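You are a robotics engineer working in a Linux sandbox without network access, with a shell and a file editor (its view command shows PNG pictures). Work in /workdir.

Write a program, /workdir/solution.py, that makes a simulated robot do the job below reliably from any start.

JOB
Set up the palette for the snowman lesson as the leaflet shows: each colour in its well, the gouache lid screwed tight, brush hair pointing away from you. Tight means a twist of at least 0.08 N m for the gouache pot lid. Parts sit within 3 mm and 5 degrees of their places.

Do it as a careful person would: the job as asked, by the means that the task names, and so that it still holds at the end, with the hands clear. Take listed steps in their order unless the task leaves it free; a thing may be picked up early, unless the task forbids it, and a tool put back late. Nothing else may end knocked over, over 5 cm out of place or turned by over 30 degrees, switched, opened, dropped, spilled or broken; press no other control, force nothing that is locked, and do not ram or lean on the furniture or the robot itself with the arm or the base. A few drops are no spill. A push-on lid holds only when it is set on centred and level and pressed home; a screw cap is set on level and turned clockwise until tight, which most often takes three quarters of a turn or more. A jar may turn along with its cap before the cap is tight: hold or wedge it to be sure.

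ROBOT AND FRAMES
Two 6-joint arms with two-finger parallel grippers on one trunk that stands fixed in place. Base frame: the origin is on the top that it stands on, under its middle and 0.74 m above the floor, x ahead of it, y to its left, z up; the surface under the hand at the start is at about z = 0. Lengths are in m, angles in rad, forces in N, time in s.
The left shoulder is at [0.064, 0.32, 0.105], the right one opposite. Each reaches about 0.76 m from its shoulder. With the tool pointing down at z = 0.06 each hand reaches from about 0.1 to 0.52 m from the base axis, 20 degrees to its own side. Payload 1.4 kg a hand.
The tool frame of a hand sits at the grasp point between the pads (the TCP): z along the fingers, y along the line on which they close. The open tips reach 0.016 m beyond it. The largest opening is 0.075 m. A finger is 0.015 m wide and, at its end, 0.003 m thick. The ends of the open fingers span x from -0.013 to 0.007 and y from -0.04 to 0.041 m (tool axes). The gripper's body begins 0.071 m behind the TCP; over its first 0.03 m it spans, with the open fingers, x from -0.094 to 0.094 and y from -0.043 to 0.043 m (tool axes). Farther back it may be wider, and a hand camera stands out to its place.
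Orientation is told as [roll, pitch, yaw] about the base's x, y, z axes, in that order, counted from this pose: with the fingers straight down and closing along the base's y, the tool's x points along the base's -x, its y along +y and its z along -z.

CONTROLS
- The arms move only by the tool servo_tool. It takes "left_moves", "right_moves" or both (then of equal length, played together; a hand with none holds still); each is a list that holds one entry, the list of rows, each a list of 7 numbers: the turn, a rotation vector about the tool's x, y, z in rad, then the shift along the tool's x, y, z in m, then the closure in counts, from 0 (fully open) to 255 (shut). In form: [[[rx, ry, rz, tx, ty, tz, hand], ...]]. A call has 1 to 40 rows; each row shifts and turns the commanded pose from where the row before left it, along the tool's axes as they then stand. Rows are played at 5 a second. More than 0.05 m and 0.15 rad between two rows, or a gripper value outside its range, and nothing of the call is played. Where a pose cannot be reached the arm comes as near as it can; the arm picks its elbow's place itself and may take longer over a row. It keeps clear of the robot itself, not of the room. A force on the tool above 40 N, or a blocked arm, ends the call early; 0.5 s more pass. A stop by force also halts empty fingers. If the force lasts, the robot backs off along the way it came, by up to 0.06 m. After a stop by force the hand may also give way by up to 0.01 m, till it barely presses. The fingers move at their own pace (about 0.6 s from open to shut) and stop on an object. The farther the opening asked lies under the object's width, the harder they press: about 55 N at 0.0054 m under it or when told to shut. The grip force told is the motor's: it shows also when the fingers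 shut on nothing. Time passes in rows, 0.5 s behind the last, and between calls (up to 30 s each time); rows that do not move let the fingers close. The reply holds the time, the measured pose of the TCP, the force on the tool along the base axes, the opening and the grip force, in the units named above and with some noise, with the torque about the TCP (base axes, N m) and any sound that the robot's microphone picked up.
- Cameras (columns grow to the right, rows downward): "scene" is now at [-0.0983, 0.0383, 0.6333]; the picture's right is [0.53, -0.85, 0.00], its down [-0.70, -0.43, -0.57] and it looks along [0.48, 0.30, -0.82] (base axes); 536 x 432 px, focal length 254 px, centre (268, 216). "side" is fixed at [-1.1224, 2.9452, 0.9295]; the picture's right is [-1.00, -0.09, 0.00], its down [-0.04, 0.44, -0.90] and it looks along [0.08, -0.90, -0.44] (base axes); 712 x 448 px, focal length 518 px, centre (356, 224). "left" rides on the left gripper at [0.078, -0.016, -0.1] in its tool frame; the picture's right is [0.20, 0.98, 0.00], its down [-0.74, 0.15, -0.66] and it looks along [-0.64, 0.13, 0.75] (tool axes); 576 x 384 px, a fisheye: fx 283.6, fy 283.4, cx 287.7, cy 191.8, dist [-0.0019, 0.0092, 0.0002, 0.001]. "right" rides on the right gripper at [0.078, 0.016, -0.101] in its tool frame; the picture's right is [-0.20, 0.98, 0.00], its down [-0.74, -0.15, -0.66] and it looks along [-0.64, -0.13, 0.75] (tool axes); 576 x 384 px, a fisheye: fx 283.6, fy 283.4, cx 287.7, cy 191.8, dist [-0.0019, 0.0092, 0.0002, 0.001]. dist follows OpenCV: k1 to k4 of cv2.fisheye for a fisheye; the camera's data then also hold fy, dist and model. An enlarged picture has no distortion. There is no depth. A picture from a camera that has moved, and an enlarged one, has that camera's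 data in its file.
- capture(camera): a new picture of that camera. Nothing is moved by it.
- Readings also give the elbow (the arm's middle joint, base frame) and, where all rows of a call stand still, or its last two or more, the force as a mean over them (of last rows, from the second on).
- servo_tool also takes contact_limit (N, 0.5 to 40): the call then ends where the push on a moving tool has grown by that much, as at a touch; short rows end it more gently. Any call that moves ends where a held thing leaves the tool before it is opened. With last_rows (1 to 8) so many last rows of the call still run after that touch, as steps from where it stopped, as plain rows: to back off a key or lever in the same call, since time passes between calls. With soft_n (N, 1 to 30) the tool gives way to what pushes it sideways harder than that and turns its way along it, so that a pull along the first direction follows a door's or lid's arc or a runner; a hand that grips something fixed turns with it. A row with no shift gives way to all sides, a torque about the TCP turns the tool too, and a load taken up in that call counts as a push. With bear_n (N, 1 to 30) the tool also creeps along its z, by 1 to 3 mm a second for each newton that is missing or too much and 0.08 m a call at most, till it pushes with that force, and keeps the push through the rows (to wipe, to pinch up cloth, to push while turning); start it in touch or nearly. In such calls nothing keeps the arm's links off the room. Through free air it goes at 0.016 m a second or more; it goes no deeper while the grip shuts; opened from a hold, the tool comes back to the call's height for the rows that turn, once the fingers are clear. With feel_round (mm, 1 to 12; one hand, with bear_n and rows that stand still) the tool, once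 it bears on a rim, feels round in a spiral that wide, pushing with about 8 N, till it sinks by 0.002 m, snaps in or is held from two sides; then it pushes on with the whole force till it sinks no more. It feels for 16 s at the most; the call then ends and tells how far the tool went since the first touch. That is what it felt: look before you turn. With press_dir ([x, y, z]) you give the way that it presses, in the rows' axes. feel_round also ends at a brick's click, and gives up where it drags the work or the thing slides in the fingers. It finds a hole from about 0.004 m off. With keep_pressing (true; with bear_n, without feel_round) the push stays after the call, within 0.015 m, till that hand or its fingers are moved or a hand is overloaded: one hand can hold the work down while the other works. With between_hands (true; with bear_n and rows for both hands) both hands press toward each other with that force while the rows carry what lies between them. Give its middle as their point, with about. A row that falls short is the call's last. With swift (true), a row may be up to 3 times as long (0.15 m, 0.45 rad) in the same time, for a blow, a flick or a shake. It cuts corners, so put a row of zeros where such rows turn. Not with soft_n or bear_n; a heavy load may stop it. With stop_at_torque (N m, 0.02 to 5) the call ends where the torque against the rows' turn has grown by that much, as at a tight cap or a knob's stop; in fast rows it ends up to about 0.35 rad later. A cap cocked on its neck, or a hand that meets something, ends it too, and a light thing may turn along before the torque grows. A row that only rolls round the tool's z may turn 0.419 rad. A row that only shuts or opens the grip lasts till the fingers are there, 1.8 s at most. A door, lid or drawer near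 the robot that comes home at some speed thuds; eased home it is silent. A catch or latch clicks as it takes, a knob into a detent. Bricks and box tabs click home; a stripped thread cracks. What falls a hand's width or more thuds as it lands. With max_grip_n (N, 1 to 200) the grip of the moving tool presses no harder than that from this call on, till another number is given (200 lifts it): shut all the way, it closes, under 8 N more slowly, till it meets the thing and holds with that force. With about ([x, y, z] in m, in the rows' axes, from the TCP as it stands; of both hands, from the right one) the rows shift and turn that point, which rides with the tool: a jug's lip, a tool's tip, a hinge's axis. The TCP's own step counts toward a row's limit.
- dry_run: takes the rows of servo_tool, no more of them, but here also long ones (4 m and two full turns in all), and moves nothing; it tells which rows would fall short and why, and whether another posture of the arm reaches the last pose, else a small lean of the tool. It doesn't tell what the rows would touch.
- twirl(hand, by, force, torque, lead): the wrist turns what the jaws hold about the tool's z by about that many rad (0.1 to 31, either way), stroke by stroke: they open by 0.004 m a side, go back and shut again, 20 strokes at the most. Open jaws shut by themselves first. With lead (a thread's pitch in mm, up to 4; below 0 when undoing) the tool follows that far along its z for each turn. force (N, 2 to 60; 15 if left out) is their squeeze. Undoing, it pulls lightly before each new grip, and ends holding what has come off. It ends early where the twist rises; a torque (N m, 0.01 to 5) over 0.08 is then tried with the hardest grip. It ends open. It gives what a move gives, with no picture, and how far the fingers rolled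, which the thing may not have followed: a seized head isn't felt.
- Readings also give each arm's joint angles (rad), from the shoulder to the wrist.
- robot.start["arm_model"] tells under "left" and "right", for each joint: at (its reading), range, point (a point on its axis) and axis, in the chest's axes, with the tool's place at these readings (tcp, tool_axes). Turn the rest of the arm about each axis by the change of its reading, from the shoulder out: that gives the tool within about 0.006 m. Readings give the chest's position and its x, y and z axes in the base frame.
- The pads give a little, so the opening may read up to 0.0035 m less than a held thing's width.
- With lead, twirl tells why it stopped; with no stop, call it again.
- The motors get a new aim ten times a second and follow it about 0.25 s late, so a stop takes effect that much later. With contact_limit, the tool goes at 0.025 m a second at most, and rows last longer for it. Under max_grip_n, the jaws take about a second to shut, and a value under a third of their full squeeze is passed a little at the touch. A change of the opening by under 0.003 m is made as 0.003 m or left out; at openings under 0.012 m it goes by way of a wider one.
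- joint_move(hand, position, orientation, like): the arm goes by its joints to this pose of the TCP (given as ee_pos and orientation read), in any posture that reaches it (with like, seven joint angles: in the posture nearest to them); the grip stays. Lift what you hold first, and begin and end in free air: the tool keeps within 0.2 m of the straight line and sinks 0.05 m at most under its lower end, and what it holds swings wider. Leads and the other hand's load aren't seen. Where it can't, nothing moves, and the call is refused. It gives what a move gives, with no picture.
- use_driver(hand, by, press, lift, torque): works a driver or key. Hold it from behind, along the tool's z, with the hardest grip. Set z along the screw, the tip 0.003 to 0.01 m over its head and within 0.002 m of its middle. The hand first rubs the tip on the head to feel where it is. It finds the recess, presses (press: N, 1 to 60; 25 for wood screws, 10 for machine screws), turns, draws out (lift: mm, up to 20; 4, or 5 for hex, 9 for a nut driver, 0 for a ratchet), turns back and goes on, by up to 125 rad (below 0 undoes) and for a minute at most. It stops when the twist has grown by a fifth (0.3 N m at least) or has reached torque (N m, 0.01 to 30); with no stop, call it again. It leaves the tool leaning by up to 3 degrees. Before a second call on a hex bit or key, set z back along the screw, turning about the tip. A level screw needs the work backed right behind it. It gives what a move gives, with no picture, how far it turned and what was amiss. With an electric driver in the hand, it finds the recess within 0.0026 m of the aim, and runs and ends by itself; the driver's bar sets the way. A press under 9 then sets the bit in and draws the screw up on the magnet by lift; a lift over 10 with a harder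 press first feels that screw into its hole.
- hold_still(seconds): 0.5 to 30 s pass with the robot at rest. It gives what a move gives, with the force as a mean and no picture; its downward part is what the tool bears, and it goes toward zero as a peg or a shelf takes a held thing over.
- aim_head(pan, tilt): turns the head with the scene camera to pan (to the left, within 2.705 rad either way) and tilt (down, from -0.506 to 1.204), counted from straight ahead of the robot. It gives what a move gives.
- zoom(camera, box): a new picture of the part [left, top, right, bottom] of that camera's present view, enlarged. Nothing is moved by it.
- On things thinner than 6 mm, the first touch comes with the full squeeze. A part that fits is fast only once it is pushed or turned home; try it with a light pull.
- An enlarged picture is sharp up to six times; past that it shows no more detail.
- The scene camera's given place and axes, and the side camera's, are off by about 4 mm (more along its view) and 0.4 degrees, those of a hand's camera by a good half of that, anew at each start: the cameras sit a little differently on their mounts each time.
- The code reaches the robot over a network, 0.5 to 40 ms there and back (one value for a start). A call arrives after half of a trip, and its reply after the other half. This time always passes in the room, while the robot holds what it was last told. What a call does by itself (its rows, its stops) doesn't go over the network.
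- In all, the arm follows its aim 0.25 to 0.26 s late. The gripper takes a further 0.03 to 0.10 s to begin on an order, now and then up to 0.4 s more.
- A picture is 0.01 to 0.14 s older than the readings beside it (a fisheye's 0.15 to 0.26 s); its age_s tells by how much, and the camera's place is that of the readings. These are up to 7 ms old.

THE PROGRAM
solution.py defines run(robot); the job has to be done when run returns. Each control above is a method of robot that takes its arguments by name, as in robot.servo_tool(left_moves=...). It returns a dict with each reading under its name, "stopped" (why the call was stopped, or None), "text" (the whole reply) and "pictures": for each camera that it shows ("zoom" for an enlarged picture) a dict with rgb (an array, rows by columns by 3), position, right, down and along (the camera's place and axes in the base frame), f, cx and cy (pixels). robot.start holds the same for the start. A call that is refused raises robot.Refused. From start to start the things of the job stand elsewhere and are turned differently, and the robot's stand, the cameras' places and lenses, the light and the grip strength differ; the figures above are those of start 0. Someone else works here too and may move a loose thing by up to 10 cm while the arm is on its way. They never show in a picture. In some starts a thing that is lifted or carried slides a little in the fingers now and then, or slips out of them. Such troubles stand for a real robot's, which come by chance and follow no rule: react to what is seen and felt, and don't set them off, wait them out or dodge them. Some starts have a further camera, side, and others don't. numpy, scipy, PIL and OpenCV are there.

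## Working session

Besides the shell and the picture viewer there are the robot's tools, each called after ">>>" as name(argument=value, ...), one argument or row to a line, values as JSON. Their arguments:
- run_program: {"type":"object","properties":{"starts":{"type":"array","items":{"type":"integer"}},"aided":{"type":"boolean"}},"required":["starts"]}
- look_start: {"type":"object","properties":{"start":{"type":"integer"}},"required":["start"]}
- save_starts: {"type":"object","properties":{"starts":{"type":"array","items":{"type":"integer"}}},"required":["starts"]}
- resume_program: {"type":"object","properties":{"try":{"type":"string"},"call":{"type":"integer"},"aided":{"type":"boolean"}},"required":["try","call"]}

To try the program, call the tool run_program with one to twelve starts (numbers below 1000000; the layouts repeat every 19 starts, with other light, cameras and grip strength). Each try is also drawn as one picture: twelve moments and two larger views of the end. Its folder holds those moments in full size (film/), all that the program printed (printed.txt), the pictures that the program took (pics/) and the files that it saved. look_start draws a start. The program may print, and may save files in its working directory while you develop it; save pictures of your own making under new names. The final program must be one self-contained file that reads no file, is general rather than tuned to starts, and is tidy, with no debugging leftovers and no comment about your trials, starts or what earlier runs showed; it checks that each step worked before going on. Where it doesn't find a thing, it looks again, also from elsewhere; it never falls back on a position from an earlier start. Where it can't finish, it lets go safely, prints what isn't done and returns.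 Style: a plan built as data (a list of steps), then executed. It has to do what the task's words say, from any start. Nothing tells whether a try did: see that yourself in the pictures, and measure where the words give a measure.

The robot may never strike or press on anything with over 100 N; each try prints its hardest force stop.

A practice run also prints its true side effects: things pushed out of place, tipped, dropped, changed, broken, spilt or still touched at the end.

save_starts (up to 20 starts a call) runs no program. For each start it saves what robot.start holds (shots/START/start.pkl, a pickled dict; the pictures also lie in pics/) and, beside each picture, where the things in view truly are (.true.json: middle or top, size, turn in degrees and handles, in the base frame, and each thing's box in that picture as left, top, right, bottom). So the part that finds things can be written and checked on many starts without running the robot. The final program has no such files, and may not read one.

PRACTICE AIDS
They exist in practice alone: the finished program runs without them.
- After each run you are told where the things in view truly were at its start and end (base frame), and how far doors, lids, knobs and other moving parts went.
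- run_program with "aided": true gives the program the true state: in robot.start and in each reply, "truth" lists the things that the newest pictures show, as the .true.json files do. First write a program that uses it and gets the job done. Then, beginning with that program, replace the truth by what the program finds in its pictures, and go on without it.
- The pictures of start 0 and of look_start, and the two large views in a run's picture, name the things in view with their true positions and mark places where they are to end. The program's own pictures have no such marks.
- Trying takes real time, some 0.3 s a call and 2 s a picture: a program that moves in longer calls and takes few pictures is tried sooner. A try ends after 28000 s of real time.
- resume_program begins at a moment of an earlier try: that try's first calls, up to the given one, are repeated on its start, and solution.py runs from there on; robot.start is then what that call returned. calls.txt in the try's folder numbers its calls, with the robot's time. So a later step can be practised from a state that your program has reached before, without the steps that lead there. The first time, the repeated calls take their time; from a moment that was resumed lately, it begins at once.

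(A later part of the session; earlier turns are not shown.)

>>> run_program(
  starts=[59,61,62,63,66,67,69,70],
  aided=true,
)

```text
start 59: the program ran to its end; ended at 1047 s after 587 calls; force stops 0; side effects: none; picture: runs/023_start59/film.png
truly, at the start (base frame, m): ochre paint pan middle [0.426, 0.247, 0.02], turned -107.0 degrees; orange paint pan middle [0.122, 0.015, 0.011], turned 77.0 degrees; lemon paint pan middle [0.493, 0.334, 0.02], turned 50.0 degrees; leaf green paint pan middle [0.266, 0.22, 0.02], turned 83.0 degrees; turquoise paint pan middle [0.509, 0.134, 0.02], turned 141.0 degrees; cobalt paint pan middle [0.273, 0.168, 0.02], turned 87.0 degrees; violet paint pan middle [0.334, 0.219, 0.02], turned -105.0 degrees; grey paint pan middle [0.526, 0.207, 0.019], turned -45.0 degrees; sienna paint pan middle [0.224, 0.162, 0.02], turned -89.0 degrees; red paint pan middle [0.419, 0.135, 0.02], turned -94.0 degrees; rose paint pan middle [0.209, 0.052, 0.02], turned -164.0 degrees; black paint pan middle [0.357, 0.346, 0.017], turned -93.0 degrees; mixing dish middle [0.3, -0.385, 0.02], turned 0.0 degrees; steel dipper middle [0.508, -0.43, 0.032], turned 66.0 degrees; square gouache pot middle [0.081, 0.109, 0.023], turned -48.0 degrees; teal wash brush middle [0.349, -0.475, 0.029], turned 0.0 degrees
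truly, at the end (base frame, m): ochre paint pan middle [0.278, -0.03, 0.025], turned 0.0 degrees; orange paint pan middle [0.325, -0.03, 0.025], turned 90.0 degrees; lemon paint pan middle [0.374, -0.03, 0.025], turned 0.0 degrees; leaf green paint pan middle [0.421, -0.03, 0.025], turned 90.0 degrees; turquoise paint pan middle [0.422, -0.085, 0.025], turned 0.0 degrees; cobalt paint pan middle [0.423, -0.13, 0.025], turned 90.0 degrees; violet paint pan middle [0.422, -0.173, 0.025], turned 90.0 degrees; grey paint pan middle [0.422, -0.217, 0.025], turned 90.0 degrees; sienna paint pan middle [0.278, -0.085, 0.025], turned -90.0 degrees; red paint pan middle [0.278, -0.129, 0.025], turned -179.0 degrees; rose paint pan middle [0.278, -0.173, 0.025], turned -180.0 degrees; black paint pan middle [0.279, -0.218, 0.025], turned -180.0 degrees; mixing dish middle [0.35, -0.151, 0.025], turned -90.0 degrees; steel dipper middle [0.4, -0.273, 0.037], turned 66.0 degrees; square gouache pot middle [0.295, -0.272, 0.037], turned 1.0 degrees; teal wash brush middle [0.351, 0.055, 0.043], turned 0.0 degrees
The palette is set up.

start 61: the program ran to its end; ended at 722 s after 466 calls; force stops 0; side effects: none; picture: runs/023_start61/film.png
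truly, at the start (base frame, m): ochre paint pan middle [0.4, 0.614, 0.02], turned 126.0 degrees; orange paint pan middle [0.319, 0.547, 0.02], turned 28.0 degrees; lemon paint pan middle [0.486, 0.699, 0.02], turned 173.0 degrees; leaf green paint pan middle [0.206, 0.485, 0.02], turned -114.0 degrees; turquoise paint pan middle [0.362, 0.7, 0.02], turned -136.0 degrees; cobalt paint pan middle [0.103, 0.404, 0.011], turned -176.0 degrees; violet paint pan middle [0.07, 0.537, 0.011], turned -134.0 degrees; grey paint pan middle [0.486, 0.589, 0.02], turned -140.0 degrees; sienna paint pan middle [0.094, 0.625, 0.011], turned 92.0 degrees; red paint pan middle [0.419, 0.535, 0.02], turned -94.0 degrees; rose paint pan middle [0.227, 0.683, 0.02], turned -123.0 degrees; black paint pan middle [0.419, 0.671, 0.02], turned -86.0 degrees; mixing dish middle [0.3, 0.015, 0.02], turned 0.0 degrees; steel dipper middle [0.413, 0.022, 0.032], turned 180.0 degrees; square gouache pot middle [0.036, 0.602, 0.023], turned -99.0 degrees; teal wash brush middle [0.349, -0.075, 0.029], turned 0.0 degrees
truly, at the end (base frame, m): ochre paint pan middle [0.279, 0.37, 0.025], turned 90.0 degrees; orange paint pan middle [0.326, 0.37, 0.025], turned 0.0 degrees; lemon paint pan middle [0.374, 0.37, 0.025], turned 89.0 degrees; leaf green paint pan middle [0.422, 0.37, 0.025], turned -90.0 degrees; turquoise paint pan middle [0.422, 0.315, 0.025], turned -180.0 degrees; cobalt paint pan middle [0.422, 0.27, 0.025], turned -90.0 degrees; violet paint pan middle [0.422, 0.227, 0.025], turned 180.0 degrees; grey paint pan middle [0.422, 0.183, 0.025], turned -179.0 degrees; sienna paint pan middle [0.277, 0.315, 0.025], turned 180.0 degrees; red paint pan middle [0.278, 0.271,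 0.025], turned 180.0 degrees; rose paint pan middle [0.278, 0.227, 0.025], turned -179.0 degrees; black paint pan middle [0.278, 0.183, 0.025], turned -90.0 degrees; mixing dish middle [0.35, 0.25, 0.025], turned -90.0 degrees; steel dipper middle [0.4, 0.129, 0.037], turned -149.0 degrees; square gouache pot middle [0.295, 0.128, 0.037], turned -180.0 degrees; teal wash brush middle [0.348, 0.455, 0.043], turned 0.0 degrees
The palette is set up.

start 62: the program ran to its end; ended at 917 s after 524 calls; force stops 0; side effects: none; picture: runs/023_start62/film.png
truly, at the start (base frame, m): ochre paint pan middle [0.416, 0.045, 0.02], turned -153.0 degrees; orange paint pan middle [0.1, -0.013, 0.011], turned -179.0 degrees; lemon paint pan middle [0.385, 0.234, 0.02], turned 69.0 degrees; leaf green paint pan middle [0.21, -0.047, 0.02], turned 140.0 degrees; turquoise paint pan middle [0.508, 0.245, 0.016], turned 0.0 degrees; cobalt paint pan middle [0.195, -0.129, 0.02], turned 76.0 degrees; violet paint pan middle [0.314, 0.046, 0.02], turned 30.0 degrees; grey paint pan middle [0.512, 0.097, 0.02], turned 36.0 degrees; sienna paint pan middle [0.339, 0.159, 0.02], turned -121.0 degrees; red paint pan middle [0.503, 0.033, 0.02], turned -163.0 degrees; rose paint pan middle [0.195, 0.107, 0.02], turned 98.0 degrees; black paint pan middle [0.419, 0.171, 0.02], turned -86.0 degrees; mixing dish middle [0.3, -0.485, 0.02], turned 0.0 degrees; steel dipper middle [0.49, -0.491, 0.032], turned 106.0 degrees; square gouache pot middle [0.029, 0.133, 0.023], turned 163.0 degrees; teal wash brush middle [0.349, -0.575, 0.029], turned 0.0 degrees
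truly, at the end (base frame, m): ochre paint pan middle [0.278, -0.129, 0.025], turned 180.0 degrees; orange paint pan middle [0.326, -0.129, 0.025], turned -180.0 degrees; lemon paint pan middle [0.374, -0.13, 0.025], turned -90.0 degrees; leaf green paint pan middle [0.422, -0.13, 0.025], turned -180.0 degrees; turquoise paint pan middle [0.422, -0.185, 0.025], turned -90.0 degrees; cobalt paint pan middle [0.422, -0.229, 0.025], turned 0.0 degrees; violet paint pan middle [0.422, -0.273, 0.025], turned 91.0 degrees; grey paint pan middle [0.422, -0.317, 0.025], turned -1.0 degrees; sienna paint pan middle [0.278, -0.185, 0.025], turned 179.0 degrees; red paint pan middle [0.278, -0.229, 0.025], turned 90.0 degrees; rose paint pan middle [0.278, -0.273, 0.025], turned 0.0 degrees; black paint pan middle [0.278, -0.318, 0.025], turned -90.0 degrees; mixing dish middle [0.349, -0.251, 0.025], turned -90.0 degrees; steel dipper middle [0.399, -0.373, 0.037], turned 107.0 degrees; square gouache pot middle [0.295, -0.372, 0.037], turned 90.0 degrees; teal wash brush middle [0.349, -0.044, 0.043], turned 0.0 degrees
The palette is set up.

start 63: the program ran to its end; ended at 854 s after 534 calls; force stops 0; side effects: none; picture: runs/023_start63/film.png
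truly, at the start (base frame, m): ochre paint pan middle [0.498, 0.734, 0.02], turned 45.0 degrees; orange paint pan middle [0.123, 0.404, 0.011], turned -152.0 degrees; lemon paint pan middle [0.413, 0.566, 0.02], turned 122.0 degrees; leaf green paint pan middle [0.058, 0.438, 0.011], turned -109.0 degrees; turquoise paint pan middle [0.486, 0.535, 0.02], turned -95.0 degrees; cobalt paint pan middle [0.093, 0.545, 0.011], turned -87.0 degrees; violet paint pan middle [0.076, 0.623, 0.011], turned 143.0 degrees; grey paint pan middle [0.486, 0.603, 0.02], turned -91.0 degrees; sienna paint pan middle [0.199, 0.572, 0.02], turned 112.0 degrees; red paint pan middle [0.438, 0.723, 0.02], turned 79.0 degrees; rose paint pan middle [0.211, 0.337, 0.02], turned -11.0 degrees; black paint pan middle [0.419, 0.671, 0.02], turned -86.0 degrees; mixing dish middle [0.3, 0.015, 0.02], turned 0.0 degrees; steel dipper middle [0.48, -0.011, 0.032], turned 86.0 degrees; square gouache pot middle [0.191, 0.512, 0.032], turned -80.0 degrees; teal wash brush middle [0.349, -0.075, 0.029], turned 0.0 degrees
truly, at the end (base frame, m): ochre paint pan middle [0.279, 0.37, 0.025], turned 0.0 degrees; orange paint pan middle [0.325, 0.371, 0.025], turned 180.0 degrees; lemon paint pan middle [0.374, 0.37, 0.025], turned 90.0 degrees; leaf green paint pan middle [0.422, 0.371, 0.025], turned 89.0 degrees; turquoise paint pan middle [0.422, 0.315, 0.025], turned -90.0 degrees; cobalt paint pan middle [0.422, 0.272, 0.025], turned -90.0 degrees; violet paint pan middle [0.422, 0.227, 0.025], turned 90.0 degrees; grey paint pan middle [0.422, 0.183, 0.025], turned -91.0 degrees; sienna paint pan middle [0.279, 0.315, 0.025], turned 90.0 degrees; red paint pan middle [0.278, 0.271,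 0.025], turned 0.0 degrees; rose paint pan middle [0.278, 0.227, 0.025], turned -90.0 degrees; black paint pan middle [0.278, 0.183, 0.025], turned -89.0 degrees; mixing dish middle [0.35, 0.25, 0.025], turned -90.0 degrees; steel dipper middle [0.401, 0.127, 0.037], turned 86.0 degrees; square gouache pot middle [0.295, 0.128, 0.037], turned -89.0 degrees; teal wash brush middle [0.349, 0.456, 0.043], turned 1.0 degrees
The palette is set up.

start 66: the program ran to its end; ended at 794 s after 478 calls; force stops 0; side effects: none; picture: runs/023_start66/film.png
truly, at the start (base frame, m): ochre paint pan middle [0.376, 0.628, 0.02], turned -12.0 degrees; orange paint pan middle [0.365, 0.417, 0.02], turned 26.0 degrees; lemon paint pan middle [0.483, 0.601, 0.02], turned 34.0 degrees; leaf green paint pan middle [0.137, 0.51, 0.011], turned 105.0 degrees; turquoise paint pan middle [0.53, 0.448, 0.017], turned -22.0 degrees; cobalt paint pan middle [0.129, 0.41, 0.011], turned 112.0 degrees; violet paint pan middle [0.172, 0.274, 0.018], turned 33.0 degrees; grey paint pan middle [0.486, 0.503, 0.02], turned -91.0 degrees; sienna paint pan middle [0.048, 0.55, 0.011], turned -25.0 degrees; red paint pan middle [0.419, 0.435, 0.02], turned -94.0 degrees; rose paint pan middle [0.185, 0.348, 0.02], turned 103.0 degrees; black paint pan middle [0.431, 0.538, 0.02], turned -140.0 degrees; mixing dish middle [0.3, -0.085, 0.02], turned 0.0 degrees; steel dipper middle [0.424, -0.06, 0.032], turned -95.0 degrees; square gouache pot middle [0.281, 0.453, 0.032], turned 80.0 degrees; teal wash brush middle [0.349, -0.175, 0.029], turned 0.0 degrees
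truly, at the end (base frame, m): ochre paint pan middle [0.278, 0.27, 0.025], turned -180.0 degrees; orange paint pan middle [0.326, 0.271, 0.025], turned 0.0 degrees; lemon paint pan middle [0.374, 0.27, 0.025], turned 0.0 degrees; leaf green paint pan middle [0.422, 0.27, 0.025], turned -180.0 degrees; turquoise paint pan middle [0.422, 0.215, 0.025], turned 0.0 degrees; cobalt paint pan middle [0.422, 0.171, 0.025], turned -90.0 degrees; violet paint pan middle [0.422, 0.127, 0.025], turned 1.0 degrees; grey paint pan middle [0.422, 0.083, 0.025], turned -90.0 degrees; sienna paint pan middle [0.279, 0.215, 0.025], turned -90.0 degrees; red paint pan middle [0.278, 0.171, 0.025], turned 90.0 degrees; rose paint pan middle [0.279, 0.127, 0.025], turned -90.0 degrees; black paint pan middle [0.278, 0.083, 0.025], turned 0.0 degrees; mixing dish middle [0.35, 0.149, 0.025], turned -90.0 degrees; steel dipper middle [0.4, 0.028, 0.037], turned -95.0 degrees; square gouache pot middle [0.295, 0.028, 0.037], turned 1.0 degrees; teal wash brush middle [0.349, 0.356, 0.043], turned 0.0 degrees
The palette is set up.

start 67: the program ran to its end; ended at 936 s after 537 calls; force stops 0; side effects: none; picture: runs/023_start67/film.png
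truly, at the start (base frame, m): ochre paint pan middle [0.503, 0.243, 0.018], turned -167.0 degrees; orange paint pan middle [0.122, -0.059, 0.011], turned -50.0 degrees; lemon paint pan middle [0.486, 0.171, 0.02], turned -87.0 degrees; leaf green paint pan middle [0.284, 0.052, 0.02], turned -111.0 degrees; turquoise paint pan middle [0.5, 0.023, 0.02], turned 20.0 degrees; cobalt paint pan middle [0.285, 0.171, 0.02], turned -95.0 degrees; violet paint pan middle [0.375, 0.016, 0.02], turned 101.0 degrees; grey paint pan middle [0.527, 0.107, 0.018], turned -27.0 degrees; sienna paint pan middle [0.355, 0.145, 0.02], turned 61.0 degrees; red paint pan middle [0.448, 0.111, 0.02], turned -143.0 degrees; rose paint pan middle [0.103, 0.041, 0.011], turned 90.0 degrees; black paint pan middle [0.389, 0.23, 0.02], turned -68.0 degrees; mixing dish middle [0.3, -0.485, 0.02], turned 0.0 degrees; steel dipper middle [0.486, -0.463, 0.032], turned 97.0 degrees; square gouache pot middle [0.053, -0.095, 0.023], turned -99.0 degrees; teal wash brush middle [0.349, -0.575, 0.029], turned 0.0 degrees
truly, at the end (base frame, m): ochre paint pan middle [0.278, -0.13, 0.025], turned 90.0 degrees; orange paint pan middle [0.326, -0.13, 0.025], turned -90.0 degrees; lemon paint pan middle [0.374, -0.13, 0.025], turned 179.0 degrees; leaf green paint pan middle [0.422, -0.13, 0.025], turned 0.0 degrees; turquoise paint pan middle [0.422, -0.185, 0.025], turned 180.0 degrees; cobalt paint pan middle [0.422, -0.229, 0.025], turned -180.0 degrees; violet paint pan middle [0.421, -0.273, 0.025], turned 90.0 degrees; grey paint pan middle [0.422, -0.317, 0.025], turned 0.0 degrees; sienna paint pan middle [0.278, -0.185, 0.025], turned -1.0 degrees; red paint pan middle [0.278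, -0.229, 0.025], turned -180.0 degrees; rose paint pan middle [0.278, -0.273, 0.025], turned -90.0 degrees; black paint pan middle [0.278, -0.317, 0.025], turned -90.0 degrees; mixing dish middle [0.349, -0.251, 0.025], turned -90.0 degrees; steel dipper middle [0.399, -0.373, 0.037], turned 97.0 degrees; square gouache pot middle [0.295, -0.372, 0.037], turned -88.0 degrees; teal wash brush middle [0.35, -0.044, 0.043], turned -1.0 degrees
The palette is set up.

start 69: the program ran to its end; ended at 974 s after 556 calls; force stops 0; side effects: none; picture: runs/023_start69/film.png
truly, at the start (base frame, m): ochre paint pan middle [0.407, 0.072, 0.02], turned -160.0 degrees; orange paint pan middle [0.085, -0.072, 0.011], turned 8.0 degrees; lemon paint pan middle [0.53, 0.208, 0.017], turned 16.0 degrees; leaf green paint pan middle [0.352, 0.103, 0.02], turned -89.0 degrees; turquoise paint pan middle [0.497, 0.016, 0.02], turned -7.0 degrees; cobalt paint pan middle [0.115, 0.006, 0.011], turned 45.0 degrees; violet paint pan middle [0.285, 0.155, 0.02], turned -72.0 degrees; grey paint pan middle [0.388, 0.222, 0.02], turned -19.0 degrees; sienna paint pan middle [0.045, 0.107, 0.011], turned 25.0 degrees; red paint pan middle [0.505, 0.143, 0.02], turned 70.0 degrees; rose paint pan middle [0.209, 0.152, 0.02], turned 133.0 degrees; black paint pan middle [0.462, 0.229, 0.02], turned 81.0 degrees; mixing dish middle [0.306, -0.453, 0.02], turned -178.0 degrees; steel dipper middle [0.45, -0.485, 0.032], turned -90.0 degrees; square gouache pot middle [0.182, 0.016, 0.032], turned -3.0 degrees; teal wash brush middle [0.349, -0.575, 0.029], turned 0.0 degrees
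truly, at the end (base frame, m): ochre paint pan middle [0.278, -0.13, 0.025], turned 0.0 degrees; orange paint pan middle [0.326, -0.13, 0.025], turned 90.0 degrees; lemon paint pan middle [0.374, -0.13, 0.025], turned 180.0 degrees; leaf green paint pan middle [0.422, -0.13, 0.025], turned -90.0 degrees; turquoise paint pan middle [0.422, -0.185, 0.025], turned -89.0 degrees; cobalt paint pan middle [0.422, -0.229, 0.025], turned 179.0 degrees; violet paint pan middle [0.422, -0.273, 0.025], turned 180.0 degrees; grey paint pan middle [0.422, -0.317, 0.025], turned 1.0 degrees; sienna paint pan middle [0.278, -0.185, 0.025], turned 90.0 degrees; red paint pan middle [0.278, -0.229, 0.025], turned 90.0 degrees; rose paint pan middle [0.277, -0.273, 0.025], turned 90.0 degrees; black paint pan middle [0.278, -0.317, 0.025], turned 0.0 degrees; mixing dish middle [0.35, -0.251, 0.025], turned -90.0 degrees; steel dipper middle [0.399, -0.373, 0.037], turned -89.0 degrees; square gouache pot middle [0.295, -0.372, 0.037], turned -89.0 degrees; teal wash brush middle [0.349, -0.044, 0.043], turned -1.0 degrees
The palette is set up.

start 70: the program ran to its end; ended at 2254 s after 940 calls; force stops 0; side effects: none; picture: runs/023_start70/film.png
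truly, at the start (base frame, m): ochre paint pan middle [0.419, 0.003, 0.02], turned -90.0 degrees; orange paint pan middle [0.363, -0.063, 0.02], turned -92.0 degrees; lemon paint pan middle [0.486, 0.071, 0.02], turned -87.0 degrees; leaf green paint pan middle [0.309, 0.004, 0.02], turned -124.0 degrees; turquoise paint pan middle [0.504, 0.123, 0.02], turned -98.0 degrees; cobalt paint pan middle [0.126, -0.152, 0.011], turned -131.0 degrees; violet paint pan middle [0.225, 0.03, 0.02], turned -160.0 degrees; grey paint pan middle [0.498, -0.001, 0.02], turned 85.0 degrees; sienna paint pan middle [0.301, 0.082, 0.02], turned 70.0 degrees; red paint pan middle [0.437, -0.086, 0.02], turned -2.0 degrees; rose paint pan middle [0.042, -0.174, 0.011], turned -63.0 degrees; black paint pan middle [0.41, 0.087, 0.02], turned 3.0 degrees; mixing dish middle [0.3, -0.585, 0.02], turned 0.0 degrees; steel dipper middle [0.44, -0.618, 0.032], turned 85.0 degrees; square gouache pot middle [0.215, -0.098, 0.032], turned -74.0 degrees; teal wash brush middle [0.349, -0.675, 0.029], turned 0.0 degrees
truly, at the end (base frame, m): ochre paint pan middle [0.278, -0.229, 0.025], turned -90.0 degrees; orange paint pan middle [0.326, -0.23, 0.025], turned -89.0 degrees; lemon paint pan middle [0.374, -0.23, 0.025], turned 0.0 degrees; leaf green paint pan middle [0.422, -0.23, 0.025], turned 0.0 degrees; turquoise paint pan middle [0.423, -0.285, 0.025], turned 90.0 degrees; cobalt paint pan middle [0.422, -0.329, 0.025], turned -180.0 degrees; violet paint pan middle [0.422, -0.373, 0.025], turned -180.0 degrees; grey paint pan middle [0.422, -0.417, 0.025], turned -89.0 degrees; sienna paint pan middle [0.278, -0.284, 0.025], turned 0.0 degrees; red paint pan middle [0.278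, -0.329, 0.025], turned 0.0 degrees; rose paint pan middle [0.278, -0.373, 0.025], turned -90.0 degrees; black paint pan middle [0.278, -0.417, 0.025], turned -180.0 degrees; mixing dish middle [0.35, -0.35, 0.025], turned -90.0 degrees; steel dipper middle [0.4, -0.471, 0.037], turned 85.0 degrees; square gouache pot middle [0.295, -0.472, 0.037], turned -91.0 degrees; teal wash brush middle [0.348, -0.144, 0.043], turned -1.0 degrees
The palette is set up.
```

```bash
cd /workdir; for s in 59 61 62 63 66 67 69 70; do echo "== $s"; grep -E "TROUBLE|STOPPED|TEXT|UNLOAD|NOT CONF|REVIEW|FAILED" runs/023_start$s/trace.txt | grep -v "torque grew" | grep -v "REVIEW undone \[\]" | sed 's/the commanded pose is now the measured one//' | cut -c1-170; done
```

```text
== 59
[558 999s 1574] NOT CONFIRMED round brush 0.84 (4.7 0.1 0.1 | 0.0 -0.1 0.6) 
[558 999s 1574] TROUBLE in advance : the round brush does not sit in its place
[562 1010s 1587] NOT CONFIRMED round brush 0.88 (5.3 0.2 0.1 | 0.0 -0.0 0.6) 
== 61
[167 279s 627] TROUBLE in grasp : the fingers met something on the way to the cobalt pan
[440 690s 1241] NOT CONFIRMED round brush 0.85 (2.4 -0.1 -0.0 | 0.0 0.0 0.2) 
[440 690s 1241] TROUBLE in advance : the round brush does not sit in its place
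[443 693s 1246] NOT CONFIRMED round brush 0.88 (3.1 -0.5 0.1 | -0.0 -0.0 0.5) 
== 62
[205 370s 716] TROUBLE in examine : the grey pan is not where it was seen
== 63
[40 76s 257] TROUBLE in grasp : the fingers met something on the way to the leaf green pan
[46 88s 270] TROUBLE in grasp : the fingers met something on the way to the leaf green pan
[92 159s 359]    STOPPED stopped in row 6 (left hand): the held thing left the tool; 
[92 159s 359] TROUBLE in pick : the orange pan has slipped out of the fingers
[125 208s 448] TROUBLE in grasp : the fingers met something on the way to the orange pan
[492 778s 1313] TROUBLE in grasp : the fingers met something on the way to the round brush
== 66
[172 282s 588] TROUBLE in inspect_load : the violet pan is not to be seen in the fingers
[174 284s 592] TROUBLE in inspect_load : the violet pan is not to be seen in the fingers
[175 284s 594] TROUBLE in inspect_load : the violet pan is not to be seen in the fingers
[175 284s 594] UNLOAD violet pan
[288 482s 886] NOT CONFIRMED rose pan 0.84 (-0.1 2.1 2.6 | 0.4 1.4 -0.1) TRUE rel home [0. 0. 0.] yaw -90.0 tilt 0
[288 482s 886] TROUBLE in advance : the rose pan does not sit in its place
== 67
[32 79s 266]    STOPPED stopped in row 5 (right hand): the held thing left the tool; 
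[32 79s 266] TROUBLE in travel : the right arm was stopped on its way: stopped in row 5 (right hand): the held thing left the tool; 
[430 727s 1189] NOT CONFIRMED dipper 0.54 (-1.3 -2.8 5.8 | -2.5 2.6 0.0) TRUE rel home [0. 0. 2.] yaw 97.0 tilt 4
[430 727s 1189] TROUBLE in advance : the dipper does not sit in its place
== 69
[183 330s 668] TROUBLE in examine : the violet pan is not where it was seen
[271 480s 871] TROUBLE in travel : the right arm has no free way
[272 483s 876] TROUBLE in travel : the right arm has no free way
[272 483s 879] TROUBLE in travel : the right arm has no free way
[273 491s 888] TROUBLE in travel : the right arm has no free way
[273 491s 890] TROUBLE in travel : the right arm has no free way
[273 491s 893] TROUBLE in travel : the right arm has no free way
[273 491s 895] TROUBLE in travel : the right arm has no free way
[273 491s 898] TROUBLE in travel : the right arm has no free way
[273 491s 901] TROUBLE in travel : the right arm has no free way
[273 491s 903] TROUBLE in travel : the right arm has no free way
[273 491s 906] TROUBLE in travel : the right arm has no free way
[273 491s 908] TROUBLE in travel : the right arm has no free way
[273 491s 911] TROUBLE in travel : the right arm has no free way
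[273 491s 913] TROUBLE in travel : the right arm has no free way
[273 491s 915] TROUBLE in travel : the right arm has no free way
[273 491s 918] TROUBLE in travel : the right arm has no free way
[273 491s 920] TROUBLE in travel : the right arm has no free way
[273 491s 923] TROUBLE in travel : the right arm has no free way
[273 491s 925] TROUBLE in travel : the right arm has no free way
[273 491s 928] TROUBLE in travel : the right arm has no free way
[273 491s 928] STEP put the sienna pan in its place FAILED
[273 491s 933] TROUBLE in travel : the right arm has no free way
[273 491s 939] TROUBLE in travel : the right arm has no free way
[273 491s 944] TROUBLE in travel : the right arm has no free way
[273 491s 947] TROUBLE in travel : the right arm has no free way
[273 491s 952] TROUBLE in travel : the right arm has no free way
[273 491s 957] TROUBLE in travel : the right arm has no free way
[273 491s 960] TROUBLE in travel : the right arm has no free way
[273 491s 965] TROUBLE in travel : the right arm has no free way
[273 491s 970] TROUBLE in travel : the right arm has no free way
[273 491s 973] TROUBLE in travel : the right arm has no free way
[273 491s 978] TROUBLE in travel : the right arm has no free way
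[273 491s 982] TROUBLE in travel : the right arm has no free way
[273 491s 985] TROUBLE in travel : the right arm has no free way
[273 491s 989] TROUBLE in travel : the right arm has no free way
[273 491s 994] TROUBLE in travel : the right arm has no free way
[273 491s 998] TROUBLE in travel : the right arm has no free way
[273 491s 1003] TROUBLE in travel : the right arm has no free way
[273 491s 1008] TROUBLE in travel : the right arm has no free way
[273 491s 1010] TROUBLE in travel : the right arm has no free way
[273 491s 1015] TROUBLE in travel : the right arm has no free way
[273 491s 1015] STEP put the red pan in its place FAILED
[471 833s 1523] NOT CONFIRMED round brush 0.83 (4.2 -0.3 0.1 | 0.0 -0.1 0.4) 
[471 833s 1523] TROUBLE in advance : the round brush does not sit in its place
[474 836s 1527] NOT CONFIRMED round brush 0.85 (4.2 -0.2 0.1 | 0.0 -0.1 0.4) 
== 70
[203 377s 687] TROUBLE in examine : the grey pan is not where it was seen
[283 507s 870] TROUBLE in grasp : the fingers met something on the way to the rose pan
[286 521s 900] TROUBLE in advance : no hand gets at the rose pan
[309 601s 1031] TROUBLE in grasp : the fingers met something on the way to the rose pan
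[329 668s 1150] TROUBLE in advance : no hand gets at the rose pan
[352 748s 1268] TROUBLE in grasp : the fingers met something on the way to the rose pan
[355 763s 1298] TROUBLE in advance : no hand gets at the rose pan
[378 844s 1410] TROUBLE in grasp : the fingers met something on the way to the rose pan
[381 858s 1439] TROUBLE in advance : no hand gets at the rose pan
[406 939s 1552] TROUBLE in grasp : the fingers met something on the way to the rose pan
[426 1007s 1661] TROUBLE in advance : no hand gets at the rose pan
[451 1089s 1786] TROUBLE in grasp : the fingers met something on the way to the rose pan
[454 1103s 1815] TROUBLE in advance : no hand gets at the rose pan
[479 1185s 1934] TROUBLE in grasp : the fingers met something on the way to the rose pan
[482 1200s 1964] TROUBLE in advance : no hand gets at the rose pan
[505 1282s 2087] TROUBLE in grasp : the fingers met something on the way to the rose pan
[525 1349s 2200] TROUBLE in advance : no hand gets at the rose pan
[548 1430s 2330] TROUBLE in grasp : the fingers met something on the way to the rose pan
[551 1446s 2362] TROUBLE in advance : no hand gets at the rose pan
[574 1526s 2481] TROUBLE in grasp : the fingers met something on the way to the rose pan
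[577 1541s 2505] TROUBLE in advance : no hand gets at the rose pan
[593 1563s 2582] STEP put the rose pan in its place FAILED
[794 1944s 3119] TROUBLE in grasp : the fingers met something on the way to the rose pan
[797 1960s 3151] TROUBLE in advance : no hand gets at the rose pan
[820 2014s 3220] TROUBLE in grasp : the fingers met something on the way to the rose pan
[840 2054s 3289] TROUBLE in advance : no hand gets at the rose pan
[865 2109s 3356] TROUBLE in grasp : the fingers met something on the way to the rose pan
[868 2125s 3385] TROUBLE in advance : no hand gets at the rose pan
[894 2184s 3461] TROUBLE in inspect_load : the rose pan is not to be seen in the fingers
[896 2186s 3465] TROUBLE in inspect_load : the rose pan is not to be seen in the fingers
[897 2186s 3468] TROUBLE in inspect_load : the rose pan is not to be seen in the fingers
[897 2186s 3468] UNLOAD rose pan
```

```bash
cd /workdir && cat > tw.sh <<'EOF'
#!/bin/bash
# tw.sh run from to
awk -F'[][ ]' -v a=$2 -v b=$3 '$2>=a && $2<=b' runs/$1/trace.txt | grep -v "head palette\|CHECKPOINT\|PRINT\|\] learn\|\] palette " | sed 's/the commanded pose is now the measured one//' | cut -c1-${4:-190} | uniq -f3
EOF
chmod +x tw.sh; ./tw.sh 023_start69 250 290 | head -50; echo; ./tw.sh 023_start70 275 335;  ./tw.sh 023_start70 866 920
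```

```text
[252 449s 832] examine grey pan moved [-0.1  1.5  2.8] 1.2 deg tilt 1.1 z 2.8 score 0.93 ERR [1.4 4.6 2.8]
[255 454s 835]    miss [0.7 0.5 0.8] [-0.1  0.1 -0.2] F [-0.4, -0.7, 0.7]  
[257 458s 839] picked grey pan w 33.5 15.9
[259 463s 845] load 0.85/0.72 change (tool axes) [-0.  -0.4  2. ] [1.2 0.2 0.1] y 0.0 w 33.5 TRUE rel home [ 0.  2. 40.] yaw 0.0 tilt 1
[262 465s 850]    miss [ 0.2 -0.   0.7] [ 0.3 -0.1 -0.2] F [-0.4, -0.1, -0.6]  TRUE rel home [ 0.  0. 17.] yaw 0.0 tilt 1
[263 465s 852] load 0.93/0.64 change (tool axes) [-0.1  0.1  0.5] [-0.   0.1  0.2] y 0.1 w 33.5 TRUE rel home [ 0.  0. 17.] yaw 0.0 tilt 1
[264 466s 853]    miss [-0.2  0.2 -0.4] [0.1 0.1 0.2] F [0.8, -0.2, 0.6]  TRUE rel home [-1.  0. 14.] yaw 0.0 tilt 1
[265 468s 855]    miss [0.2 0.1 0.6] [0.2 0.  0.2] F [-1.1, 0.3, -0.3]  TRUE rel home [ 0. -1.  1.] yaw 1.0 tilt 1
[269 472s 860] CONFIRMED grey pan 0.86 (-0.6 -0.5 1.7 | 0.7 -0.6 0.6) TRUE rel home [0. 0. 0.] yaw 1.0 tilt 0
[269 472s 860] STEP put the grey pan in its place done
[269 472s 860] plan sienna pan right cost 1.0 slant 3/20 open 50 home True skew 0 to (274.8 -177.2 14.0 | -0.0 -0.0 -179.3)
[271 480s 870] examine sienna pan moved [-1.4  3.6  1.5] 22.7 deg tilt 3.3 z 6.0 score 0.91 ERR [0.9 4.8 6. ]
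[271 480s 870] plan sienna pan right cost 1.5 slant 23/20 open 50 home True skew 0 to (274.8 -177.2 14.0 | -0.0 -0.0 -179.3)
[271 480s 871] TROUBLE in travel : the right arm has no free way
[272 483s 874] plan sienna pan left cost 1.6 slant 20/20 open 41 home True skew 0 to (274.8 -177.2 14.0 | 0.0 0.0 0.7)
[272 483s 876] TROUBLE in travel : the right arm has no free way
[272 483s 876] plan sienna pan left cost 1.6 slant 20/20 open 41 home True skew 0 to (274.8 -177.2 14.0 | 0.0 0.0 0.7)
[272 483s 879] TROUBLE in travel : the right arm has no free way
[273 491s 888] plan sienna pan left cost 1.6 slant 20/20 open 41 home True skew 0 to (274.8 -177.2 14.0 | 0.0 0.0 0.7)
[273 491s 890] TROUBLE in travel : the right arm has no free way
[273 491s 891] plan sienna pan left cost 1.6 slant 20/20 open 41 home True skew 0 to (274.8 -177.2 14.0 | 0.0 0.0 0.7)
[273 491s 893] TROUBLE in travel : the right arm has no free way
[273 491s 896] plan sienna pan left cost 1.6 slant 20/20 open 41 home True skew 0 to (274.8 -177.2 14.0 | 0.0 0.0 0.7)
[273 491s 898] TROUBLE in travel : the right arm has no free way
[273 491s 899] plan sienna pan left cost 1.6 slant 20/20 open 41 home True skew 0 to (274.8 -177.2 14.0 | 0.0 0.0 0.7)
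[273 491s 901] TROUBLE in travel : the right arm has no free way
[273 491s 904] plan sienna pan left cost 1.6 slant 20/20 open 41 home True skew 0 to (274.8 -177.2 14.0 | 0.0 0.0 0.7)
[273 491s 906] TROUBLE in travel : the right arm has no free way
[273 491s 906] plan sienna pan left cost 1.6 slant 20/20 open 41 home True skew 0 to (274.8 -177.2 14.0 | 0.0 0.0 0.7)
[273 491s 908] TROUBLE in travel : the right arm has no free way
[273 491s 911] plan sienna pan left cost 1.6 slant 20/20 open 41 home True skew 0 to (274.8 -177.2 14.0 | 0.0 0.0 0.7)
[273 491s 913] TROUBLE in travel : the right arm has no free way
[273 491s 913] plan sienna pan left cost 1.6 slant 20/20 open 41 home True skew 0 to (274.8 -177.2 14.0 | 0.0 0.0 0.7)
[273 491s 915] TROUBLE in travel : the right arm has no free way
[273 491s 918] plan sienna pan left cost 1.6 slant 20/20 open 41 home True skew 0 to (274.8 -177.2 14.0 | 0.0 0.0 0.7)
[273 491s 920] TROUBLE in travel : the right arm has no free way
[273 491s 921] plan sienna pan left cost 1.6 slant 20/20 open 41 home True skew 0 to (274.8 -177.2 14.0 | 0.0 0.0 0.7)
[273 491s 923] TROUBLE in travel : the right arm has no free way
[273 491s 926] plan sienna pan left cost 1.6 slant 20/20 open 41 home True skew 0 to (274.8 -177.2 14.0 | 0.0 0.0 0.7)
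[273 491s 928] TROUBLE in travel : the right arm has no free way
[273 491s 928] STEP put the sienna pan in its place FAILED
[273 491s 930] plan red pan left cost 1.0 slant 10/10 open 50 home False skew 0 to (104.1 30.6 0.0 | 0.0 0.0 60.0)
[273 491s 933] TROUBLE in travel : the right arm has no free way
[273 491s 936] plan red pan left cost 1.0 slant 10/10 open 50 home False skew 0 to (104.1 30.6 0.0 | 0.0 0.0 60.0)
[273 491s 939] TROUBLE in travel : the right arm has no free way
[273 491s 941] plan red pan left cost 1.0 slant 10/10 open 50 home False skew 0 to (104.1 30.6 0.0 | 0.0 0.0 60.0)
[273 491s 944] TROUBLE in travel : the right arm has no free way
[273 491s 949] plan red pan left cost 1.0 slant 10/10 open 50 home False skew 0 to (104.1 30.6 0.0 | 0.0 0.0 60.0)
[273 491s 952] TROUBLE in travel : the right arm has no free way
[273 491s 955] plan red pan left cost 1.0 slant 10/10 open 50 home False skew 0 to (104.1 30.6 0.0 | 0.0 0.0 60.0)

[277 486s 832] CONFIRMED red pan 0.87 (0.3 0.2 0.4 | -0.2 0.5 0.0) TRUE rel home [0. 0. 0.] yaw 0.0 tilt 0
[277 486s 832] STEP put the red pan in its place done
[277 486s 840] plan rose pan left cost 4.1 slant 41/40 open 41 home False skew 0 to (149.7 -11.5 0.0 | 0.0 0.0 30.0)
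[280 502s 865] examine rose pan moved [-1.7 -1.1  2.9] 1.6 deg tilt 1.0 z 3.4 score 0.88 ERR [-2.3 -0.5  3.4]
[283 507s 870]    miss [11.4 10.5 19.5] [-0.2 -0.1 -0. ] F [-1.2, 0.5, 0.0] STOP 
[283 507s 870] TROUBLE in grasp : the fingers met something on the way to the rose pan
[284 509s 879] plan rose pan left cost 5.5 slant 46/50 open 56 home False skew 43 to (239.7 -11.2 9.0 | 0.0 0.0 150.0)
[286 521s 892] examine rose pan moved [ 0.5 -2.4 -1.8] 1.9 deg tilt 0.8 z 1.6 score 0.86 ERR [-1.8 -3.   1.6]
[286 521s 900] plan rose pan None
[286 521s 900] TROUBLE in advance : no hand gets at the rose pan
[301 544s 971] surveyed; missing [] doubtful [] tilted []
[302 544s 1005] plan rose pan left cost 6.1 slant 41/40 open 41 home False skew 0 to (149.7 -11.5 0.0 | 0.0 0.0 30.0)
[306 596s 1026] examine rose pan moved [-1.6 -1.   2.6] 1.7 deg tilt 0.7 z 3.2 score 0.88 ERR [-2.3 -0.4  3.2]
[309 601s 1031]    miss [10.5 10.5 19.3] [-0.3  0.  -0.3] F [0.8, 0.7, 0.6] STOP 
[309 601s 1031] TROUBLE in grasp : the fingers met something on the way to the rose pan
[324 616s 1095] surveyed; missing [] doubtful [] tilted []
[325 616s 1121] plan rose pan left cost 5.5 slant 46/50 open 56 home False skew 43 to (239.7 -11.2 9.0 | 0.0 0.0 150.0)
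[329 668s 1142] examine rose pan moved [ 1.5 -2.2 -1.3] 1.7 deg tilt 1.0 z 1.9 score 0.84 ERR [-0.8 -2.6  1.9]
[329 668s 1149] plan rose pan None
[329 668s 1150] TROUBLE in advance : no hand gets at the rose pan
[866 2111s 3366] plan rose pan left cost 5.6 slant 46/50 open 56 home False skew 43 to (239.7 -11.2 9.0 | 0.0 0.0 150.0)
[868 2125s 3376] examine rose pan moved [ 1.9 -2.1 -1.7] 1.7 deg tilt 0.9 z 1.1 score 0.85 ERR [-1.6 -2.9  1.1]
[868 2125s 3385] plan rose pan None
[868 2125s 3385] TROUBLE in advance : no hand gets at the rose pan
[883 2148s 3413] surveyed; missing [] doubtful [] tilted []
[884 2148s 3425] plan rose pan left cost 3.3 slant 27/10 open 57 home False skew 24 to (149.7 -11.5 0.0 | 0.0 0.0 0.0)
[888 2174s 3446] examine rose pan moved [ 0.8 -1.9  1.4] 2.4 deg tilt 0.5 z 4.1 score 0.94 ERR [-0.5 -0.9  4.1]
[891 2180s 3453]    miss [0.4 0.4 1. ] [-0.   0.3 -0.2] F [0.6, -0.5, 2.4]  
[893 2184s 3459] picked rose pan w 36.8 16.3
[894 2184s 3461] TROUBLE in inspect_load : the rose pan is not to be seen in the fingers
[897 2186s 3468] UNLOAD rose pan
[899 2193s 3477]    miss [-0.1 -0.1  1. ] [-0.1 -0.1  0. ] F [0.4, 0.7, -0.5]  TRUE rel home [-135.  363.  -12.] yaw -74.0 tilt 2
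[915 2208s 3522] surveyed; missing [] doubtful [] tilted []
[916 2208s 3526] plan rose pan right cost 0.0 slant 0/0 open 50 home True skew 0 to (288.8 -369.0 14.0 | 0.0 0.0 0.2)
[919 2223s 3539] examine rose pan moved [3.3 3.7 2.2] 4.6 deg tilt 0.2 z 2.2 score 0.94 ERR [0.1 0.3 2.2]
```

```bash
cd /workdir && export OMP_NUM_THREADS=1 && cat t62.py; python t62.py 023_start70:283,309 023_start63:40,46,125,492 023_start61:167 | cut -c1-420; ./tw.sh 023_start63 35 52;  ./tw.sh 023_start63 120 131; ./tw.sh 023_start63 486 497; ./tw.sh 023_start61 162 175
```

```text
import pickle,sys,re
import numpy as np
for a in sys.argv[1:]:
    run,cs=a.split(':'); log=pickle.load(open('runs/%s/log.pkl'%run,'rb'))
    for c,n,k,r in log:
        if str(c) in cs.split(','):
            side='left' if 'left_moves' in k else 'right'
            print(run,c,n,{a:(len(b[0]) if 'moves' in a else b) for a,b in k.items()},r[side+'_ee_pos'],r[side+'_joint angles'])
            print('    ',' | '.join(l for l in r['text'].splitlines() if not re.match(r'(left|right)_|clock|chest|head|picture',l))[:330])
023_start70 283 servo_tool {'left_moves': 10, 'contact_limit': 8} [0.0627, -0.1544, 0.0578] [1.264, 0.45, 0.0, 1.864, 0.424, 0.925, 1.745]
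     left hand out of reach, approached as far as the arm can: row 4 (row 4: the arm would meet the robot's body; short by 0.005 m and 0.0 rad) | left joints allow a turn about the tool's z of: [0.349, -0.175]
023_start70 309 servo_tool {'left_moves': 9, 'contact_limit': 8} [0.0618, -0.1542, 0.0574] [1.264, 0.45, 0.0, 1.871, 0.412, 0.92, 1.742]
     left hand out of reach, approached as far as the arm can: row 4 (row 4: the arm would meet the robot's body; short by 0.005 m and 0.0 rad) | left joints allow a turn about the tool's z of: [0.349, -0.175]
023_start63 40 servo_tool {'left_moves': 8, 'contact_limit': 8} [0.0285, 0.472, 0.035] [-1.927, -0.386, 0.0, 2.485, 0.909, 1.614, 1.035]
     left joints allow a turn about the tool's z of: [1.047, -1.047]
023_start63 46 servo_tool {'left_moves': 8, 'contact_limit': 8} [0.0404, 0.4665, 0.0499] [-1.365, -0.583, 0.0, 2.555, 1.018, 1.627, -1.56]
     left hand out of reach, approached as far as the arm can: row 6 (row 6: the arm would meet the robot's body; short by 0.004 m and 0.0 rad) | left joints allow a turn about the tool's z of: [0.349, -1.222] | stopped in row 6 (left hand): the force on the tool changed by as much as was asked (hand on the robot's body); the command
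023_start63 125 servo_tool {'left_moves': 11, 'contact_limit': 8} [0.0955, 0.4327, 0.0665] [-1.344, -0.365, 0.0, 2.346, 1.21, 1.756, 0.956]
     left joints allow a turn about the tool's z of: [3.142, -1.047] | stopped in row 4 (left hand): the force on the tool changed by as much as was asked (hand on the robot's body); the commanded pose now lies on the row's line, as far along as the tool got
023_start63 492 servo_tool {'left_moves': 7, 'contact_limit': 8} [0.3059, -0.1584, 0.0603] [1.107, 0.902, 0.0, 0.778, 1.225, 1.901, 1.227]
     left hand out of reach, approached as far as the arm can: row 4 (row 4: the arm would meet the other arm; short by 0.005 m and 0.0 rad) | left joints allow a turn about the tool's z of: [0.0, -0.698]
023_start61 167 servo_tool {'left_moves': 12, 'contact_limit': 8} [0.0975, 0.4123, 0.0735] [-1.014, -0.473, 0.0, 2.388, 1.236, 1.564, -0.712]
     left hand out of reach, approached as far as the arm can: row 2 (row 2: the arm would meet the robot's body; short by 0.003 m and 0.0 rad) | left joints allow a turn about the tool's z of: [0.0, -0.175]
[37 71s 253] examine leaf green pan moved [-2.9  5.7  3.5] 2.8 deg tilt 1.6 z 3.4 score 0.95 ERR [-2.1  5.8  3.4]
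[40 76s 257]    miss [-2.6  6.7  0.3] [1.7 0.6 0.4] F [0.0, 1.2, 2.7]  
[40 76s 257] TROUBLE in grasp : the fingers met something on the way to the leaf green pan
[41 78s 259] plan leaf green pan left cost 0.2 slant 2/0 open 50 home True skew 0 to (422.0 376.4 14.0 | 0.0 0.0 0.4)
[43 84s 266] examine leaf green pan moved [0.7 1.7 0.9] 1.1 deg tilt 2.0 z 4.3 score 0.88 ERR [-1.5  7.5  4.3]
[46 88s 270]    miss [ 2.3  8.9 10.9] [ 2.6 -0.5 -0.3] F [0.5, 0.2, 3.4] STOP 
[46 88s 270] TROUBLE in grasp : the fingers met something on the way to the leaf green pan
[47 90s 272] plan leaf green pan left cost 1.5 slant 19/20 open 50 home True skew 0 to (422.0 376.4 14.0 | 0.0 0.0 -89.6)
[49 94s 277] examine leaf green pan moved [-1.7 -3.6  0.3] 2.0 deg tilt 1.4 z 4.7 score 0.98 ERR [-3.2  2.9  4.7]
[52 99s 281]    miss [-0.2 -1.5  0.5] [-0.2 -0.2 -0.2] F [-0.5, 0.6, 0.1]  
[120 194s 427] examine orange pan moved [-1.4  4.1  1.6] 5.3 deg tilt 2.2 z 3.5 score 0.85 ERR [-2.8  4.   3.5]
[120 194s 433] plan orange pan left cost 1.5 slant 13/0 open 45 home True skew 12 to (326.0 375.8 14.0 | 0.0 0.0 0.4)
[122 204s 443] examine orange pan moved [ 1.2  0.3 -0.5] 1.7 deg tilt 1.4 z 3.0 score 0.93 ERR [-1.6  4.3  3. ]
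[125 208s 448]    miss [ 6.2  1.5 37.9] [-0.1 -0.  -0. ] F [0.1, 0.2, 3.2] STOP 
[125 208s 448] TROUBLE in grasp : the fingers met something on the way to the orange pan
[126 210s 455] plan orange pan left cost 1.5 slant 11/0 open 54 home True skew 12 to (326.0 375.8 14.0 | 0.0 0.0 0.4)
[128 219s 464] examine orange pan moved [-1.8 -0.7  0.7] 1.3 deg tilt 1.4 z 3.7 score 0.93 ERR [-3.3  3.7  3.7]
[128 219s 470] plan orange pan left cost 1.8 slant 15/10 open 54 home True skew 12 to (326.0 375.8 14.0 | 0.0 0.0 0.4)
[131 230s 478]    miss [-0.7  0.3  0.6] [-0.4  0.2  0.1] F [0.7, 0.0, 1.2]  
[487 767s 1302] examine round brush moved [ 3.6 -0.9  0.3] 179.6 deg tilt 0.3 z 24.1 score 0.80 ERR [ 2.5 -2.2  0.5]
[487 767s 1302] plan round brush left cost 1.3 slant 20/20 open 27 home True skew 0 to (350.6 420.9 37.6 | 0.0 0.0 0.4)
[489 774s 1309] examine round brush moved [-0.2 -1.4 -0.6] 0.1 deg tilt 0.2 z 23.5 score 0.69 ERR [ 2.3 -3.6 -0.1]
[492 778s 1313]    miss [-4.   0.4  9.8] [ 0.2 -0.  -0. ] F [-0.3, -1.3, 0.0] STOP 
[492 778s 1313] TROUBLE in grasp : the fingers met something on the way to the round brush
[493 780s 1316] plan round brush left cost 1.6 slant 10/10 open 27 home False skew 0 to (262.7 -9.7 9.0 | -0.0 -0.0 -120.0)
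[495 788s 1326] examine round brush moved [-1.3  1.6  1.1] 0.4 deg tilt 0.0 z 24.6 score 0.89 ERR [ 1. -2.  1.]
[162 272s 618] CONFIRMED turquoise pan 0.78 (-0.2 -0.7 0.2 | -0.2 -1.1 -0.1) TRUE rel home [ 0. -1.  0.] yaw -180.0 tilt 0
[162 272s 618] STEP put the turquoise pan in its place done
[162 272s 618] plan cobalt pan left cost 0.7 slant 7/0 open 50 home True skew 0 to (431.7 276.7 14.0 | 0.0 0.0 89.8)
[164 275s 623] examine cobalt pan moved [-3.   1.1 -0.5] 4.5 deg tilt 2.9 z 1.7 score 0.84 ERR [-4.  -1.5  1.7]
[167 279s 627]    miss [ 0.1  1.1 43.2] [-0.  -0.1  0. ] F [0.0, 0.3, 0.4] STOP 
[167 279s 627] TROUBLE in grasp : the fingers met something on the way to the cobalt pan
[168 281s 636] plan cobalt pan left cost 2.6 slant 18/10 open 65 home True skew 38 to (431.7 276.7 14.0 | 0.0 0.0 89.8)
[170 288s 642] examine cobalt pan moved [ 0.9 -0.4  0.5] 1.9 deg tilt 1.0 z 2.1 score 0.94 ERR [-3.1 -1.9  2.1]
[173 293s 646]    miss [-0.2  1.  -0.2] [ 0.2  0.3 -0.2] F [-1.4, 0.1, 0.4]  
[175 298s 650] picked cobalt pan w 33.4 16.7
```

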